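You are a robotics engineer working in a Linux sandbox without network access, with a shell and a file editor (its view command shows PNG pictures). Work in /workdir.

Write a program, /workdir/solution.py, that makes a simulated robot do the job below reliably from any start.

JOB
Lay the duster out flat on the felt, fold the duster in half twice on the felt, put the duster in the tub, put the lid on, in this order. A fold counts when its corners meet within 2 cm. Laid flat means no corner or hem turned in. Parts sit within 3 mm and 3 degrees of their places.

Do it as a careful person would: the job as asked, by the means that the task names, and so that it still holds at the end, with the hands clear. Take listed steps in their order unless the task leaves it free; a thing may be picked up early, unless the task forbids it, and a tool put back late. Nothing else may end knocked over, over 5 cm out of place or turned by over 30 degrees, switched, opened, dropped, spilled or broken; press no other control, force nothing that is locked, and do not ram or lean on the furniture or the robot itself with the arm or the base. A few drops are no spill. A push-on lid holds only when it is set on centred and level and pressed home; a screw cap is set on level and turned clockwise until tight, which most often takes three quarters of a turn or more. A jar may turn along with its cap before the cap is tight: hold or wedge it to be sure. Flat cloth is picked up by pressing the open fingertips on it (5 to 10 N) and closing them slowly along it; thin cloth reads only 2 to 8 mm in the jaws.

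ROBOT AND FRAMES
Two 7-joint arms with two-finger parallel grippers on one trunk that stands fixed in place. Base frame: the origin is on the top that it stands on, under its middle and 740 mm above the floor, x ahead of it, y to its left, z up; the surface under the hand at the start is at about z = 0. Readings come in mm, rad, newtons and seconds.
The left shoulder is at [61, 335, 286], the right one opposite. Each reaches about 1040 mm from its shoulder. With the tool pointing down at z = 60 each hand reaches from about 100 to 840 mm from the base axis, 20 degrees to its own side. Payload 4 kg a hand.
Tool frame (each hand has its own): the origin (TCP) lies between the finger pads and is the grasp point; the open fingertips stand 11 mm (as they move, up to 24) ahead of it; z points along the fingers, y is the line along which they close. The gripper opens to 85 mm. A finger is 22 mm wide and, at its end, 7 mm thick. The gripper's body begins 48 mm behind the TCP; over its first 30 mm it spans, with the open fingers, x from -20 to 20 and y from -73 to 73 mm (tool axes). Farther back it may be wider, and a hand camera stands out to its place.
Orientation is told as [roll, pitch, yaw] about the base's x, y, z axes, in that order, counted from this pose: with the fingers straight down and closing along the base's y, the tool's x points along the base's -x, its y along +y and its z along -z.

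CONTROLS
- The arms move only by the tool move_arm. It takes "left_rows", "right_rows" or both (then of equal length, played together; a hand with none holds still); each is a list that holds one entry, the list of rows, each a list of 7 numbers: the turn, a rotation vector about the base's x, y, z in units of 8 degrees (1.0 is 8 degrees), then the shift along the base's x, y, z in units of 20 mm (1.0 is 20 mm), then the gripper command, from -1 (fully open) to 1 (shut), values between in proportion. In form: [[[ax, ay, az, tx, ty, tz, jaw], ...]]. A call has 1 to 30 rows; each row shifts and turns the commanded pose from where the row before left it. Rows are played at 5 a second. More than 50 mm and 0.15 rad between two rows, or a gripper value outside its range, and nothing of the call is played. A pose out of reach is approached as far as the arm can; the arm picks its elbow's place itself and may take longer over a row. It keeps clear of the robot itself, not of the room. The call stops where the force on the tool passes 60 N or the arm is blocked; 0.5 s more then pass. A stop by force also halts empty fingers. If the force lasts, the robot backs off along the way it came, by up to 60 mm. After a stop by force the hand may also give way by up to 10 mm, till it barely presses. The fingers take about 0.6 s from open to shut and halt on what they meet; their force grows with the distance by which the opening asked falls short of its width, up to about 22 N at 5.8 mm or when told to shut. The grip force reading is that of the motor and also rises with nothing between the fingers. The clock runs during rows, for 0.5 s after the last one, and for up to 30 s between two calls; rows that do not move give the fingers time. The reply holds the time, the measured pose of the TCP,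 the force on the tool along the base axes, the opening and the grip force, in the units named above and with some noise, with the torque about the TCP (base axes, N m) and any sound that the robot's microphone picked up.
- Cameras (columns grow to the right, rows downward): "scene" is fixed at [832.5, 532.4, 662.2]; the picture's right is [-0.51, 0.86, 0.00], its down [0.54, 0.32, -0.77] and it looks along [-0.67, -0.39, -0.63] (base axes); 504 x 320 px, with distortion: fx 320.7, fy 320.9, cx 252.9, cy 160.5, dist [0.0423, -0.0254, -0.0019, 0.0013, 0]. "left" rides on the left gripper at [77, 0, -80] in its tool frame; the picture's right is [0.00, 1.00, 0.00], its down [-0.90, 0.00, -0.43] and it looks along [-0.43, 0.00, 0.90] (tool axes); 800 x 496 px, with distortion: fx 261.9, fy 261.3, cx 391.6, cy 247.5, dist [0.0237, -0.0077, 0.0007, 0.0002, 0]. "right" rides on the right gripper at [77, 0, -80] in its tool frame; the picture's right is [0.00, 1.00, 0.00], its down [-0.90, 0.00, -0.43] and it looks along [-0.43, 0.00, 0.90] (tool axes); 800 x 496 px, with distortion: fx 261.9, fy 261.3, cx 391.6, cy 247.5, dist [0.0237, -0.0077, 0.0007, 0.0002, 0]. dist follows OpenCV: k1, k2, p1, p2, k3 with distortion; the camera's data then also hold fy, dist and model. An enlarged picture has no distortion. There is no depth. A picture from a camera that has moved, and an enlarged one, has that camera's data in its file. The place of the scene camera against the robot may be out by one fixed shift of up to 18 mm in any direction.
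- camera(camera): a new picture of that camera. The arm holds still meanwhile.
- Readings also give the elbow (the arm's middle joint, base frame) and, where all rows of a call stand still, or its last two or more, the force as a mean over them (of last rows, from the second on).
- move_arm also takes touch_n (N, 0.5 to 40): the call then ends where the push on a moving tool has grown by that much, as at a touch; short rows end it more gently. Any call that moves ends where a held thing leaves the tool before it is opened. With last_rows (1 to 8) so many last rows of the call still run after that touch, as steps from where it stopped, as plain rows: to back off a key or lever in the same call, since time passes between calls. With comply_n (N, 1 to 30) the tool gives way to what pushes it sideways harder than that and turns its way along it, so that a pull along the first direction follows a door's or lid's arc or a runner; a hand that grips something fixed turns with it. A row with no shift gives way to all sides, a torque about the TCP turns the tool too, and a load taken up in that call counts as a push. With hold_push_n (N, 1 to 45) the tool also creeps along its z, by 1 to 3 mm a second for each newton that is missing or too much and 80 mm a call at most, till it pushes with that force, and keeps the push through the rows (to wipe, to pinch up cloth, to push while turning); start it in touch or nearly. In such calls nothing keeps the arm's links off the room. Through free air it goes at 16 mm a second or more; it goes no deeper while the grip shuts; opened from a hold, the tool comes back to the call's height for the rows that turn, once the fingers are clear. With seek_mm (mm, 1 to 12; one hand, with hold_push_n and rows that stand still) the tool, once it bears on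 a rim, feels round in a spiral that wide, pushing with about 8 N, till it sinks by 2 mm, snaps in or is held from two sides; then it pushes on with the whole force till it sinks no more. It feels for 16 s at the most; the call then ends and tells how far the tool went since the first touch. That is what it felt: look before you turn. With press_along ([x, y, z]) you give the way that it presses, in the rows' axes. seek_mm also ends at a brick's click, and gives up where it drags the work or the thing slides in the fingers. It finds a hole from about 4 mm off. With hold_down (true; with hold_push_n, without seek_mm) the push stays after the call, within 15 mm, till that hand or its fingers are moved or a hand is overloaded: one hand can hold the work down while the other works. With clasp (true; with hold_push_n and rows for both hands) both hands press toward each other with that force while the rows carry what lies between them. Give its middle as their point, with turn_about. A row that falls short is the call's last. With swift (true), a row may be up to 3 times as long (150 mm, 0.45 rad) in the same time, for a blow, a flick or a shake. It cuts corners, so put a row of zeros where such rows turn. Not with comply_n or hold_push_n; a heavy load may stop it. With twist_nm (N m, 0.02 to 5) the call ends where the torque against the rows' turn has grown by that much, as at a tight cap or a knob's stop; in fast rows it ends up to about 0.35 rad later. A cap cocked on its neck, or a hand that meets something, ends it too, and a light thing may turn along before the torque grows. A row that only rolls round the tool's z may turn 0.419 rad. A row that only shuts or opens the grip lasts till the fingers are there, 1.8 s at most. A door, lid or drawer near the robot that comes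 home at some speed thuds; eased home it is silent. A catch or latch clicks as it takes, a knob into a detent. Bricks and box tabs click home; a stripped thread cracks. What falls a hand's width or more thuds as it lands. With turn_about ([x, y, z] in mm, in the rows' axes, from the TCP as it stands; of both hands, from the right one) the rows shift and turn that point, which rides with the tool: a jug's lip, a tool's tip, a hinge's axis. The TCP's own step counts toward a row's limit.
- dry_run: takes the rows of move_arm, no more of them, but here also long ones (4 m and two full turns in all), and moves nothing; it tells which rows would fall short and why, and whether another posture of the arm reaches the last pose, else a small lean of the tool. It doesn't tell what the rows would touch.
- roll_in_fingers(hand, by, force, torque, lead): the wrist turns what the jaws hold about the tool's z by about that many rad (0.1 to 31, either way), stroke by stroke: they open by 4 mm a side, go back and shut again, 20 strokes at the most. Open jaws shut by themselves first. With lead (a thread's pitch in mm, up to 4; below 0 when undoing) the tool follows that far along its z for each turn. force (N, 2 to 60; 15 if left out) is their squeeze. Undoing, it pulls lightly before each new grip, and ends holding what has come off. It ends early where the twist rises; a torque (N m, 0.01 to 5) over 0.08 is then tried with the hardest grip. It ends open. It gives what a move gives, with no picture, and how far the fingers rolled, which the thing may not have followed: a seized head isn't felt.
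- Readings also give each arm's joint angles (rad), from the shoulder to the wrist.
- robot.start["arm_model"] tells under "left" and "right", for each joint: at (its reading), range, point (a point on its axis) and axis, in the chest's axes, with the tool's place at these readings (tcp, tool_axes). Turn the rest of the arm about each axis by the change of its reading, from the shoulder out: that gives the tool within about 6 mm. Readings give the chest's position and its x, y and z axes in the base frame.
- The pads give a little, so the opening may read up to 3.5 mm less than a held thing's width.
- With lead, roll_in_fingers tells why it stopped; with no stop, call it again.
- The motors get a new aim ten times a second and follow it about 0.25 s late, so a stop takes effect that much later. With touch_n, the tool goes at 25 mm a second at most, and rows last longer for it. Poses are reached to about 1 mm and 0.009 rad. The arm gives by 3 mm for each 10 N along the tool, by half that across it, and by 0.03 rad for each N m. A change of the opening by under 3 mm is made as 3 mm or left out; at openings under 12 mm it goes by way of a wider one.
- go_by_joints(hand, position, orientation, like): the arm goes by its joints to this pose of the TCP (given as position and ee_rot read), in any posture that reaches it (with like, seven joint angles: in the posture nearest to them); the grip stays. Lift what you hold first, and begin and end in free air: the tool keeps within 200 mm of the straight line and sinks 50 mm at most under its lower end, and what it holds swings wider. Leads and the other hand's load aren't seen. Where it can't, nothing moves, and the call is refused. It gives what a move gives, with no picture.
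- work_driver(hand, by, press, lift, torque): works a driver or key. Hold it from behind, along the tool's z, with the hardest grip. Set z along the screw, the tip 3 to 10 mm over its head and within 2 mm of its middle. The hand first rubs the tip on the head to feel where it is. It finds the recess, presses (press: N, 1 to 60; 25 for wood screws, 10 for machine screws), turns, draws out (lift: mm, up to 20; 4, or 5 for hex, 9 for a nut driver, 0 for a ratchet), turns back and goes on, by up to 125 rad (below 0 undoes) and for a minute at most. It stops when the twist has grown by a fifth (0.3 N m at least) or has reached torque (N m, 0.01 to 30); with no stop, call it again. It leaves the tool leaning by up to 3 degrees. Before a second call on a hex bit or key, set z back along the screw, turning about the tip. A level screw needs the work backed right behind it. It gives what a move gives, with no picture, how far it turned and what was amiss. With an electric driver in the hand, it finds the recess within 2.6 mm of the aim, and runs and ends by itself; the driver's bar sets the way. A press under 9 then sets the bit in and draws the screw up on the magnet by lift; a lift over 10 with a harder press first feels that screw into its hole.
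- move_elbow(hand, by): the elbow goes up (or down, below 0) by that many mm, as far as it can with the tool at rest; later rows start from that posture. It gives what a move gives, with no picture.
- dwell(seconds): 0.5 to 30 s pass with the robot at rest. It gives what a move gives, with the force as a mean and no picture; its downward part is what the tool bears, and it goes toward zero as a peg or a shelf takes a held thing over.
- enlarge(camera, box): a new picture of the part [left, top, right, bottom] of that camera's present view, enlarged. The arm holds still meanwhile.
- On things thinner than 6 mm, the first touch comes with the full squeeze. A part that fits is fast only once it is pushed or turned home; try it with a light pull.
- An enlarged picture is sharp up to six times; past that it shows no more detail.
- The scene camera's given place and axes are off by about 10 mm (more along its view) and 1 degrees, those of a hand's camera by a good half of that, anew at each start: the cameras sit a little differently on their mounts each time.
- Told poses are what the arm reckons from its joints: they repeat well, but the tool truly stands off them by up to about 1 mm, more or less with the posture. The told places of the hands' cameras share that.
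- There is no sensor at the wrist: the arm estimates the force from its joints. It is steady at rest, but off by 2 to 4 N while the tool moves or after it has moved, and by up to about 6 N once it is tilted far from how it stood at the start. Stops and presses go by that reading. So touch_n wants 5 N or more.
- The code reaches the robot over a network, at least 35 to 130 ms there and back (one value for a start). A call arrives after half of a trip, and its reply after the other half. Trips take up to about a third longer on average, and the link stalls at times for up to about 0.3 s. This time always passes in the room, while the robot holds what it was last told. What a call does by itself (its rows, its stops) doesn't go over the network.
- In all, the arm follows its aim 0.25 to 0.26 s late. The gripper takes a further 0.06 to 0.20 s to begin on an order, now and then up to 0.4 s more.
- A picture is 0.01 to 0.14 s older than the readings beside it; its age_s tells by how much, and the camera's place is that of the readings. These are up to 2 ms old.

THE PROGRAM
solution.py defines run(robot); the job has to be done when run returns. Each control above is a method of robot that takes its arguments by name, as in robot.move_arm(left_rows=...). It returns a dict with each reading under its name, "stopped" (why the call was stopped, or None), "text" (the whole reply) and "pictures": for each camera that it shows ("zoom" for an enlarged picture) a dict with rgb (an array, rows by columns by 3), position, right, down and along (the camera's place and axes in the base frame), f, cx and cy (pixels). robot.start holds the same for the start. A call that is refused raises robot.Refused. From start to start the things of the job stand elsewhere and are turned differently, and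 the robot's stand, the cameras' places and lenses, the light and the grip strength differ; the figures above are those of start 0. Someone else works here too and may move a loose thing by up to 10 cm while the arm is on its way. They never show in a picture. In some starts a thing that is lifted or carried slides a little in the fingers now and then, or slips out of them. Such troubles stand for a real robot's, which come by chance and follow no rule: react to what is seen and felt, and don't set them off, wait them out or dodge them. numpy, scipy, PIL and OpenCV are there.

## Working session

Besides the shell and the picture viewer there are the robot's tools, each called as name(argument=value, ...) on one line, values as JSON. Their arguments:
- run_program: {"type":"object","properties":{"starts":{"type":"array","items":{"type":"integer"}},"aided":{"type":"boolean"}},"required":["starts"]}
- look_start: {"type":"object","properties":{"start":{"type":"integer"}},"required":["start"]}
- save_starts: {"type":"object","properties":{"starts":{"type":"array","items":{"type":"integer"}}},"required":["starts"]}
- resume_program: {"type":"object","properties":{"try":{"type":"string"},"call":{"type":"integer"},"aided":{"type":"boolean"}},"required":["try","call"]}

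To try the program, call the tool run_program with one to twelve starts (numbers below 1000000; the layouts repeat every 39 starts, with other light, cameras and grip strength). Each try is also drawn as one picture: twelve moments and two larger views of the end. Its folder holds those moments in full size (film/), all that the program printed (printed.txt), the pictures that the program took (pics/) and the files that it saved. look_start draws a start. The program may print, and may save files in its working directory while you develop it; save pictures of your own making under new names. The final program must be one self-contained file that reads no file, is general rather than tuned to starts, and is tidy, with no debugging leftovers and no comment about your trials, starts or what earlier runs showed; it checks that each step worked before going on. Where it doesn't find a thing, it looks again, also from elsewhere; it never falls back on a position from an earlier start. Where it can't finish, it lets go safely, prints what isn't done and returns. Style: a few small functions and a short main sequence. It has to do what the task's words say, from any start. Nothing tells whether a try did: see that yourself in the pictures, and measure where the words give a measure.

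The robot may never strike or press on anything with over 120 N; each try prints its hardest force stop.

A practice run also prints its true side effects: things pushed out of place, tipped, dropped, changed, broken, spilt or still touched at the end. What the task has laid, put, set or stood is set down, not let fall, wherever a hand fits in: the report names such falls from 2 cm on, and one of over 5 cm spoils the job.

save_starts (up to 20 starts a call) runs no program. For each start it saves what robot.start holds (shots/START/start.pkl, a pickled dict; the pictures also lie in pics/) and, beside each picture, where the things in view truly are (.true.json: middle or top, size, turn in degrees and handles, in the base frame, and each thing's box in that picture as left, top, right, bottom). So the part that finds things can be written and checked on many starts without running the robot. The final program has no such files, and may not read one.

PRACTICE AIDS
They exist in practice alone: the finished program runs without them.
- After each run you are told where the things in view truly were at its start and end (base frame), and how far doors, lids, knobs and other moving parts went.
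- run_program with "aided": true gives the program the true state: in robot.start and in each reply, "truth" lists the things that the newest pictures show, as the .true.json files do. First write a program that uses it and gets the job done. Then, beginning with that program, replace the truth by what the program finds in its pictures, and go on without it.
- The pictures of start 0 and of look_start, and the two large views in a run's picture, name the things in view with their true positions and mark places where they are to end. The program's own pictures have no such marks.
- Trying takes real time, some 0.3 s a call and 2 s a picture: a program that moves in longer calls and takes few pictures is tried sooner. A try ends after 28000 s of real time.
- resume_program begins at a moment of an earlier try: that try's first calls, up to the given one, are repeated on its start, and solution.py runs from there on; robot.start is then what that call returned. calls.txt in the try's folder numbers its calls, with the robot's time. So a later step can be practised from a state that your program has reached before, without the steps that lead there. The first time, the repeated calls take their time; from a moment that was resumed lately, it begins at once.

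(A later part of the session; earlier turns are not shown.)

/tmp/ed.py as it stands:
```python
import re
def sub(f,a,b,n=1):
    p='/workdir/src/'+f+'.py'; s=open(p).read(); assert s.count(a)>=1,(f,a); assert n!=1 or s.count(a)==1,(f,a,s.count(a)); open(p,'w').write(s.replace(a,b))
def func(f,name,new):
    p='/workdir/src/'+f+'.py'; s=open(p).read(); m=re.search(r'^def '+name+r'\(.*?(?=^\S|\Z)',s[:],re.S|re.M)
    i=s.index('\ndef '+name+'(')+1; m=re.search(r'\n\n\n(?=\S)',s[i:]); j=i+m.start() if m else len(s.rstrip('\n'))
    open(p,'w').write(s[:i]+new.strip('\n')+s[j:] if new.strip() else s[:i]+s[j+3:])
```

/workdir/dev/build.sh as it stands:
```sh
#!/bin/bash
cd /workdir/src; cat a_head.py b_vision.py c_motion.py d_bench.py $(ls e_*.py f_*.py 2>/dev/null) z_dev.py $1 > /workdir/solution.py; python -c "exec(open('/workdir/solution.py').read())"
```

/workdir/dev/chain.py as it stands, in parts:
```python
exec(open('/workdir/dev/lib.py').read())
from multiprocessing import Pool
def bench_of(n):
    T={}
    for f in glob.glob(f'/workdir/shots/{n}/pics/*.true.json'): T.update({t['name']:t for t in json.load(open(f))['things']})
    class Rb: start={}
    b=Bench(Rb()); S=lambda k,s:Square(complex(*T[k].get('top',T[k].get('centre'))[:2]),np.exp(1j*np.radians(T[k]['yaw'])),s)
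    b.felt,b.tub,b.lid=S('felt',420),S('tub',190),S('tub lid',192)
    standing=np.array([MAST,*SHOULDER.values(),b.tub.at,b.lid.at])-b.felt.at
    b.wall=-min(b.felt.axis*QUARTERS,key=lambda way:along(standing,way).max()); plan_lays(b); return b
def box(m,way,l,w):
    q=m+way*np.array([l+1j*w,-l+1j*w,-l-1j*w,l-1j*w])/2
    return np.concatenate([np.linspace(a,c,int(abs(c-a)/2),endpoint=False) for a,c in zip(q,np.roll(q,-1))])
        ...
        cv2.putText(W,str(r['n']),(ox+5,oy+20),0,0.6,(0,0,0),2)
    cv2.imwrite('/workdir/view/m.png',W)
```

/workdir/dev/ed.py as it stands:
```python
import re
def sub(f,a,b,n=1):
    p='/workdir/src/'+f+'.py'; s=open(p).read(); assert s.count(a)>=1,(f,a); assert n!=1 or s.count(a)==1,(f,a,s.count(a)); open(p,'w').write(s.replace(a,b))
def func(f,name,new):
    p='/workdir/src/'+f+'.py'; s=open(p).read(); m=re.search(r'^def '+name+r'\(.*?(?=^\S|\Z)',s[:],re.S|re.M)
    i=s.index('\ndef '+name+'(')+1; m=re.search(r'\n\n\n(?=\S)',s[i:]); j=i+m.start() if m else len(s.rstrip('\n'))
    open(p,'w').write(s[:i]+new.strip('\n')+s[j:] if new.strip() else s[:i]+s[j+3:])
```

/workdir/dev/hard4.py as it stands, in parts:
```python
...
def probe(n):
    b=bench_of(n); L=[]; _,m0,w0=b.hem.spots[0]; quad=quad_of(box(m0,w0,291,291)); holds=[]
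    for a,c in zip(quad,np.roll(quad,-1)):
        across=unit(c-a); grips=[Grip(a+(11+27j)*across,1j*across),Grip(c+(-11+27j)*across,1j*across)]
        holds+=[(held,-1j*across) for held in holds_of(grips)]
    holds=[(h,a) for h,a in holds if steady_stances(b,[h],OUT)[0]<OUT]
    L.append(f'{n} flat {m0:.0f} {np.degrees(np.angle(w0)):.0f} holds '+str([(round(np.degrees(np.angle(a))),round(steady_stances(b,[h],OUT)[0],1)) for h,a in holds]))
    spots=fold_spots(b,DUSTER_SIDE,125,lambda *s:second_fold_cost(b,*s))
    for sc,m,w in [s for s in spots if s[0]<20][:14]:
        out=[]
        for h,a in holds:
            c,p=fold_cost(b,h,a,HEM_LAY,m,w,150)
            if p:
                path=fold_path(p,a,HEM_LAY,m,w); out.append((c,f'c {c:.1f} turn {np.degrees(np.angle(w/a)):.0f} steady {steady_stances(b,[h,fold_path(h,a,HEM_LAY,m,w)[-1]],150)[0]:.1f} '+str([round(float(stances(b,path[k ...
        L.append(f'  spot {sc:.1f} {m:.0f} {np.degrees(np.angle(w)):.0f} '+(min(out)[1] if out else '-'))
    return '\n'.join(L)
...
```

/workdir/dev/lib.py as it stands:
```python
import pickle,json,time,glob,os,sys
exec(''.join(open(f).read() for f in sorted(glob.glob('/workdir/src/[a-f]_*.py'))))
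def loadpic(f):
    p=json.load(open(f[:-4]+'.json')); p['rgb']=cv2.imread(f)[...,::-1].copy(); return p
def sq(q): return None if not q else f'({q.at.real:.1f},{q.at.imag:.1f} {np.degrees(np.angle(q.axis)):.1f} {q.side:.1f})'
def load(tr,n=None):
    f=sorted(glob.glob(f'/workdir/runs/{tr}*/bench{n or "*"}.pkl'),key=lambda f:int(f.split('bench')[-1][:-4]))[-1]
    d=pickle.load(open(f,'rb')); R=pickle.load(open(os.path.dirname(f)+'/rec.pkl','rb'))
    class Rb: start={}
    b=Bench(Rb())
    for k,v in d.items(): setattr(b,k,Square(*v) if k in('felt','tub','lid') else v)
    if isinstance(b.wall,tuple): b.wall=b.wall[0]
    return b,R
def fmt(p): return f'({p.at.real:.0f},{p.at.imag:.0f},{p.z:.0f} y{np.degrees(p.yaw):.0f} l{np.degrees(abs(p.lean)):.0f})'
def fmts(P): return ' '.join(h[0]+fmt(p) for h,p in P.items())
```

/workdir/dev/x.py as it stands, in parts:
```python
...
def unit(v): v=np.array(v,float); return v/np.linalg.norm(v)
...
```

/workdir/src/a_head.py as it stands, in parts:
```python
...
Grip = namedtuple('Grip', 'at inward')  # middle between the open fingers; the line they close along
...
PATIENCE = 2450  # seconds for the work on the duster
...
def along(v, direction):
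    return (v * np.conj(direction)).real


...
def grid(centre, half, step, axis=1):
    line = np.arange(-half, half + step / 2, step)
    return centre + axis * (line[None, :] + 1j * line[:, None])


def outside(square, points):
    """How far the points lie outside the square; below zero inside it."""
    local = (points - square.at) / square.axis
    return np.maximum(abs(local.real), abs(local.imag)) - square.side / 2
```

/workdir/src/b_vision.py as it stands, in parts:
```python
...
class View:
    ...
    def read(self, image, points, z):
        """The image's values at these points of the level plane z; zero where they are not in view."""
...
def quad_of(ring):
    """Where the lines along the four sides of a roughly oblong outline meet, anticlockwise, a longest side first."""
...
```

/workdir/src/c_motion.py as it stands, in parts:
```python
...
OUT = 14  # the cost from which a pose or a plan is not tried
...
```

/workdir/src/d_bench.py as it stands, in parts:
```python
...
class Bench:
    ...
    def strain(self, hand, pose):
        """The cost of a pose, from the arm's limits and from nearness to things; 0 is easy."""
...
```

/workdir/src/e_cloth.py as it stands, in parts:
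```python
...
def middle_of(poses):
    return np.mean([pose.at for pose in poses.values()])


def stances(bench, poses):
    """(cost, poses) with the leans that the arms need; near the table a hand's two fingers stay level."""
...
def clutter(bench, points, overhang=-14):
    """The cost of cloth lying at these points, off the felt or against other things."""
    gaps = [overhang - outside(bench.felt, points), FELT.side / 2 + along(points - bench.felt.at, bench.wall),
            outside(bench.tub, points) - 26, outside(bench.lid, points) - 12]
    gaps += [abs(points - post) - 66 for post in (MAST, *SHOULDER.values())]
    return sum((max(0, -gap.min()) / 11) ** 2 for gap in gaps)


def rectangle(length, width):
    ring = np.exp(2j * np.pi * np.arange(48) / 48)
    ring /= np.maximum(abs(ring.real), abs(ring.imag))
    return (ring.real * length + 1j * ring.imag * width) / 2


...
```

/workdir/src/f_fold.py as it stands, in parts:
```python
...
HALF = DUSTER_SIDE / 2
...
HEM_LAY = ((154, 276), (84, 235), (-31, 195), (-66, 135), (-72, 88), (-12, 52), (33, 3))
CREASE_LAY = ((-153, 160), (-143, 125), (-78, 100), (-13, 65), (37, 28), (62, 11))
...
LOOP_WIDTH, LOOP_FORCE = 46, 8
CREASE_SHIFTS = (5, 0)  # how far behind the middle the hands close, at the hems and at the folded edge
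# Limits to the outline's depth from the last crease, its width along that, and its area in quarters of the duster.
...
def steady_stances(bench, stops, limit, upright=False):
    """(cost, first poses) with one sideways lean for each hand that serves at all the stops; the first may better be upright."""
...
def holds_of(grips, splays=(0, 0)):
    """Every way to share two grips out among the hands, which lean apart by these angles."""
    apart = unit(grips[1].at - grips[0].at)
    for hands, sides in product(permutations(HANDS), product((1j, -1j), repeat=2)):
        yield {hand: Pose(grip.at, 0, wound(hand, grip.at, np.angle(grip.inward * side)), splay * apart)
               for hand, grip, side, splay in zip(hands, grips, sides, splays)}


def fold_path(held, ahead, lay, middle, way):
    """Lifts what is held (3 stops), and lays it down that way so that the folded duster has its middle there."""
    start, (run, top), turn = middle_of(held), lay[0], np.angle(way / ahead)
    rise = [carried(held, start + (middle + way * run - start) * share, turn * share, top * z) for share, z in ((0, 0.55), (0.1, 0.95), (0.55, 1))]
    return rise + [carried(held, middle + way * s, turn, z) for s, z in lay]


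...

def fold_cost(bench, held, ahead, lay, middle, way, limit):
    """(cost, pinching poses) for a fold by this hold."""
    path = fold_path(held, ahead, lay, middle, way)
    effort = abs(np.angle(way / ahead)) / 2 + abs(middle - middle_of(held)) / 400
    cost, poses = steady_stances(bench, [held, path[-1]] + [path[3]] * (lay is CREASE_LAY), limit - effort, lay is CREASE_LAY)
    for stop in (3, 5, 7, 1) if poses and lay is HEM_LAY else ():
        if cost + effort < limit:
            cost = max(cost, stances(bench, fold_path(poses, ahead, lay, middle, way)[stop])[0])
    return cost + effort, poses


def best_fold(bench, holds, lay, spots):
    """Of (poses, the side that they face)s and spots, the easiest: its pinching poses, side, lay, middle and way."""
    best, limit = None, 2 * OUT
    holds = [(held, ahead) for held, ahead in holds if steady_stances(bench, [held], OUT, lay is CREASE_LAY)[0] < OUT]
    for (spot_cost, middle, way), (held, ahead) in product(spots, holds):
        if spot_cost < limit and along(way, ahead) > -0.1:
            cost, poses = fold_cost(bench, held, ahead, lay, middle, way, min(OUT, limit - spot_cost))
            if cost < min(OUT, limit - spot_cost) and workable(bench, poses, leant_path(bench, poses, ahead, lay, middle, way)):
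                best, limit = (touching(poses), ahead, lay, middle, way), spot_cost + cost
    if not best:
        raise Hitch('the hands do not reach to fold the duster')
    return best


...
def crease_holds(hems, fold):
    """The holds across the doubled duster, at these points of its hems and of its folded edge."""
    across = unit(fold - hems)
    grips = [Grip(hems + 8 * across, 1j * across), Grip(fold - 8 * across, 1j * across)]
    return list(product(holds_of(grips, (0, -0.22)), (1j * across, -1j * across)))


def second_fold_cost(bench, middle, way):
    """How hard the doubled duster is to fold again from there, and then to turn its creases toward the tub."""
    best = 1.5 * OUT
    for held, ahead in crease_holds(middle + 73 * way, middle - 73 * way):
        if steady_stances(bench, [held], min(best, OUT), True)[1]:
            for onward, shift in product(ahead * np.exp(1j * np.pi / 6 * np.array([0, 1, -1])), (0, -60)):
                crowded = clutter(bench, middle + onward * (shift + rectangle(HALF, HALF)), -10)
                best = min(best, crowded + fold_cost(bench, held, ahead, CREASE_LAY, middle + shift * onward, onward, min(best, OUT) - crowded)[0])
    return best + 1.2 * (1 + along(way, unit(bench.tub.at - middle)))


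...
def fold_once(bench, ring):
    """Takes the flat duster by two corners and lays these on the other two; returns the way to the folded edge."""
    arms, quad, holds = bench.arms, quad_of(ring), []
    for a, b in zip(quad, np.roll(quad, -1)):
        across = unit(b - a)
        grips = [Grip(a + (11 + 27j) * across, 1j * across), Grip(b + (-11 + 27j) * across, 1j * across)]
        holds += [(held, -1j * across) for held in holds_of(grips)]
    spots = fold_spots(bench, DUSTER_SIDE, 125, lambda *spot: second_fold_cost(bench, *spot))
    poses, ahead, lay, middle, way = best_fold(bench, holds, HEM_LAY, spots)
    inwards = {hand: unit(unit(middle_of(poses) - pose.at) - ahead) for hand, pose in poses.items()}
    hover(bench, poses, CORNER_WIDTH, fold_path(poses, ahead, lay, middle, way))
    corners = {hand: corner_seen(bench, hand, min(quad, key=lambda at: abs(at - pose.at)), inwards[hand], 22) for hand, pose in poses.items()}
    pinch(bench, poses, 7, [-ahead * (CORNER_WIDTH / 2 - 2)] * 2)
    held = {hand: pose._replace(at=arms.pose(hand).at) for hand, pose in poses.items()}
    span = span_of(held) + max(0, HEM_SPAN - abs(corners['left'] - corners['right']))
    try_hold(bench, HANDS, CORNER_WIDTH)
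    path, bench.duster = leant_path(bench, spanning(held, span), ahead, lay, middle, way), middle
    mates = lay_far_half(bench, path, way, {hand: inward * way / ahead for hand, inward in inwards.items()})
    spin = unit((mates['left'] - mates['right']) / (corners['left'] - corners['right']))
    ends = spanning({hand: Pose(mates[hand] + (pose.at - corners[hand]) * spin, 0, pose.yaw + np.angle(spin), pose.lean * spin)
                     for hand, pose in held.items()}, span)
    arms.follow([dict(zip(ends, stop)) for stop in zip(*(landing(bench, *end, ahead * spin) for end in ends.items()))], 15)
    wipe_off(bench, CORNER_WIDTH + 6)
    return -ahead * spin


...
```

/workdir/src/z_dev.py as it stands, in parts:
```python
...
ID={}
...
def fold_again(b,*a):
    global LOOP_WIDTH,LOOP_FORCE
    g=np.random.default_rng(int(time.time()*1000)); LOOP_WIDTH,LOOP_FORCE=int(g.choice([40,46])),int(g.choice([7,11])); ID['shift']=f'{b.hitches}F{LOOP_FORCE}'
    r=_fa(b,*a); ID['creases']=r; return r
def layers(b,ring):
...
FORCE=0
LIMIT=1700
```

```bash
cd /workdir; python - <<'E'
exec(open('dev/ed.py').read())
func('f_fold','fold_cost','''
def fold_cost(bench, held, ahead, lay, middle, way, limit):
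    """(cost, pinching poses) for a fold by this hold. A hem is best put down with the leans that it was taken with."""
    path = fold_path(held, ahead, lay, middle, way)
    effort = abs(np.angle(way / ahead)) / 2 + abs(middle - middle_of(held)) / 400
    cost, poses = steady_stances(bench, [held, path[-1]] + [path[3]] * (lay is CREASE_LAY), limit - effort, lay is CREASE_LAY)
    if lay is HEM_LAY and not poses:
        cost, poses = steady_stances(bench, [held], limit - effort - OUT / 2)
        effort += OUT / 2
    for stop in (-1, 3, 5, 7, 1) if poses and lay is HEM_LAY else ():
        if cost + effort < limit:
            cost = max(cost, stances(bench, fold_path(poses, ahead, lay, middle, way)[stop])[0])
    return cost + effort, poses
''')
sub('f_fold','along(way, ahead) > -0.1','along(way, ahead) > -0.35')
sub('f_fold','''                     for hand, pose in held.items()}, span)
''','''                     for hand, pose in held.items()}, span)
    if max(bench.strain(*end) for end in ends.items()) > OUT / 2:
        ends = stances(bench, ends)[1]
''')
E
sed -i 's/c,p=fold_cost(b,h,a,HEM_LAY,m,w,150)/c,p=fold_cost(b,h,a,HEM_LAY,m,w,14); c,p=(c,p) if p else (99,steady_stances(b,[h],14)[1])/; s/for k in (1,3,5,7)/for k in (1,3,5,7,-1)/' dev/hard4.py; time timeout 100 python dev/hard4.py; timeout 100 python dev/chain.py 1 8
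```

```text
1 flat 152-138j -45 holds [(135, np.float64(1.2)), (45, np.float64(5.0)), (45, np.float64(0.6)), (45, np.float64(5.0)), (45, np.float64(0.6))]
  spot 5.8 171-154j -165 c 365.5 turn 60 steady inf [18, 212, 302, 297, 358]r(163,40,0 y-135 l0) l(-27,-150,0 y-315 l0)
  spot 12.6 171-154j 15 c 84.6 turn -30 steady 89.8 [0, 0, 1, 5, 77]r(330,-150,0 y-45 l0) l(140,40,0 y-225 l0)
8 flat 417-456j -120 holds [(150, np.float64(5.7)), (150, np.float64(5.7)), (150, np.float64(5.7)), (150, np.float64(5.7)), (60, np.float64(11.1)), (60, np.float64(8.1)), (60, np.float64(2.9)), (60, np.float64(0.0))]
  spot 4.8 417-474j -45 c 99.0 turn -105 steady inf [200, 181, 108, 105, 402]r(593,-421,0 y-30 l7) l(360,-287,0 y-390 l0)
  spot 4.9 380-437j -45 c 99.0 turn -105 steady 127.6 [3, 6, 1, 1, 111]r(593,-421,0 y-30 l7) l(360,-287,0 y-210 l0)
  spot 5.0 417-474j -75 c 99.0 turn -135 steady inf [188, 353, 179, 191, 689]r(593,-421,0 y-30 l7) l(360,-287,0 y-390 l0)
  spot 5.4 454-437j -45 c 99.0 turn -105 steady inf [189, 182, 108, 105, 404]r(593,-421,0 y-30 l7) l(360,-287,0 y-390 l0)
  spot 8.1 417-474j -105 c 99.0 turn -165 steady inf [125, 487, 327, 314, 735]r(593,-421,0 y-30 l7) l(360,-287,0 y-390 l0)
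  spot 8.1 454-437j -105 c 99.0 turn -165 steady inf [116, 444, 325, 325, 584]r(593,-421,0 y-30 l7) l(360,-287,0 y-390 l0)
  spot 8.1 454-511j -45 c 99.0 turn -105 steady inf [211, 269, 116, 107, 595]r(593,-421,0 y-30 l7) l(360,-287,0 y-390 l0)
  spot 8.3 491-474j -45 c 99.0 turn -105 steady inf [200, 264, 124, 109, 597]r(593,-421,0 y-30 l7) l(360,-287,0 y-390 l0)
  spot 8.4 343-400j 135 c 12.9 turn -15 steady 25.3 [0, 1, 1, 1, 4]l(382,-281,0 y-120 l0) r(247,-514,0 y-300 l21)
  spot 8.9 454-511j -75 c 99.0 turn -135 steady inf [198, 503, 188, 184, 916]r(593,-421,0 y-30 l7) l(360,-287,0 y-390 l0)
  spot 9.2 417-400j 135 c 24.8 turn -15 steady 30.8 [1, 1, 1, 2, 17]l(382,-281,0 y-120 l0) r(247,-514,0 y-120 l21)
  spot 9.2 380-437j 135 c 24.5 turn -15 steady 33.9 [1, 1, 2, 2, 17]l(382,-281,0 y-120 l0) r(247,-514,0 y-300 l21)
  spot 9.5 380-363j 135 c 13.0 turn -15 steady 78.5 [0, 1, 1, 1, 3]l(382,-281,0 y-120 l0) r(247,-514,0 y-120 l21)
  spot 10.1 380-437j 105 c 99.0 turn 45 steady inf [137, 272, 188, 113, 275]r(593,-421,0 y-30 l7) l(360,-287,0 y-390 l0)
1 f1 21.7+1.2 4s the hands do not reach to fold the duster
8 f1 8.4+9.9 27s f2 3.1+9.4 5s turn 0 stow 2.5 right (423,-414,0 y-180 l2) (619,-823,14 y-174 l11)
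real	0m34.706s
user	0m39.301s
sys	0m0.160s
```

```bash
cd /workdir; cat > dev/hard5.py <<'E'
import sys
exec(open('/workdir/dev/chain.py').read().split("if __name__")[0])
b=bench_of(1); _,m0,w0=b.hem.spots[0]; quad=quad_of(box(m0,w0,291,291)); holds=[]
for a,c in zip(quad,np.roll(quad,-1)):
    across=unit(c-a); grips=[Grip(a+(11+27j)*across,1j*across),Grip(c+(-11+27j)*across,1j*across)]
    holds+=[(held,-1j*across) for held in holds_of(grips)]
holds=[(h,a) for h,a in holds if steady_stances(b,[h],OUT)[0]<OUT]
def probe(deg):
    L=[]; w=np.exp(1j*np.radians(deg))
    for m in grid(b.felt.at,150,25,b.felt.axis).ravel():
        cl=clutter(b,m+w*rectangle(HALF+30,313),-10); over=outside(b.felt,m+w*rectangle(HALF,297)).max()
        if over<45 and clutter(b,m+w*rectangle(HALF,297),50)<3:
            f1=min([fold_cost(b,h,a,HEM_LAY,m,w,14)[0] for h,a in holds if along(w,a)>-0.35]+[99])
            if f1<14:
                f2=second_fold_cost(b,m,w)
                if f2<19: L.append((cl+f1+f2,f'm {m:.0f} w {deg} clutter {cl:.1f} over {over:.0f} f1 {f1:.1f} f2 {f2:.1f}'))
    return L
if __name__=='__main__':
    print(b.tub,b.lid)
    for c,t in sorted(sum(Pool(2).map(probe,list(range(-30,61,15))+[135,150,120],1),[]))[:20]: print(t)
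E
time timeout 150 python dev/hard5.py
```

```text
Square(at=(278-461j), axis=np.complex128(-0.6293203910498373+0.777145961456971j), side=190) Square(at=(447-245j), axis=np.complex128(-0.4539904997395467-0.8910065241883679j), side=192)
real	0m17.893s
user	0m28.402s
sys	0m0.135s
```

```bash
cd /workdir; sed 's#/workdir/src/#/workdir/src_148/#' dev/lib.py > /tmp/lib_old.py; sed 's#/workdir/dev/lib.py#/tmp/lib_old.py#; s#view/m.png#view/m_old.png#' dev/chain.py > /tmp/chain_old.py; timeout 200 python /tmp/chain_old.py 4 7 20 25 0 2
```

```text
4 f1 1.5+0.6 6s f2 2.7+6.7 4s turn 0 stow 14.0 left (198,12,0 y-225 l2) (5,-214,14 y-225 l29)
7 f1 4.9+3.0 10s f2 3.1+1.5 4s turn 0 stow 3.6 left (427,348,0 y-120 l2) (818,509,14 y-261 l14)
20 f1 3.8+1.4 13s f2 12.7+0.7 5s turn 0 stow 11.3 left (286,207,0 y-120 l34) (722,360,14 y-262 l0)
25 f1 4.9+0.8 15s f2 19.9+0.6 6s turn -30 stow 10.4 right (282,134,0 y-150 l2) (674,271,14 y-270 l29)
0 f1 5.1+2.4 19s f2 10.3+0.3 5s turn 30 stow 8.1 right (212,-10,0 y-30 l2) (605,166,14 y-277 l9)
2 f1 3.6+1.4 19s f2 2.7+2.2 4s turn 0 stow 3.6 left (449,350,0 y-210 l2) (844,470,14 y-269 l23)
```

```bash
cd /workdir; python - <<'E'
exec(open('dev/ed.py').read())
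func('f_fold','second_fold_cost','''
def second_fold_cost(bench, middle, way):
    """How hard the doubled duster is to fold again from there, and then to turn its creases toward the tub."""
    best = 1.5 * OUT
    for (held, ahead), shift in product(crease_holds(middle + 73 * way, middle - 73 * way), (0, -60)):
        best = min(best, fold_cost(bench, held, ahead, CREASE_LAY, middle + shift * ahead, ahead, min(best, OUT))[0])
    return best + 1.2 * (1 + along(way, unit(bench.tub.at - middle)))
''')
sub('f_fold','CREASE_SHIFTS = (5, 0)','CREASE_SHIFTS = (7, 2)')
sub('z_dev',"""    global LOOP_WIDTH,LOOP_FORCE
    g=np.random.default_rng(int(time.time()*1000)); LOOP_WIDTH,LOOP_FORCE=int(g.choice([40,46])),int(g.choice([7,11])); ID['shift']=f'{b.hitches}F{LOOP_FORCE}'
""","""    ID['shift']=f'{b.hitches}'
""")
sub('z_dev','LIMIT=1700','LIMIT=1750; PATIENCE=1480')
E
bash dev/build.sh && (timeout 100 python dev/chain.py 8 2; N=4 timeout 70 python dev/mock.py 5 2>&1 | tail -3); cp -r src src_148b
```

```text
8 f1 8.4+9.9 27s f2 3.1+9.4 4s turn 0 stow 2.5 right (423,-414,0 y-180 l2) (619,-823,14 y-174 l11)
2 f1 3.6+1.4 24s f2 2.7+2.2 5s turn 0 stow 3.6 left (449,350,0 y-210 l2) (844,470,14 y-269 l23)
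[31] HITCH 109 a corner stays tucked under
[31] EXC SystemError('enough') [('run', 1683), ('fold_and_stow', 1519), ('has_time', 511), ('g', 1706), ('dwell', 33)]
[31] end t 120.0 calls 114 [(0.19), (0.4), (0.98), (1.0)]
```

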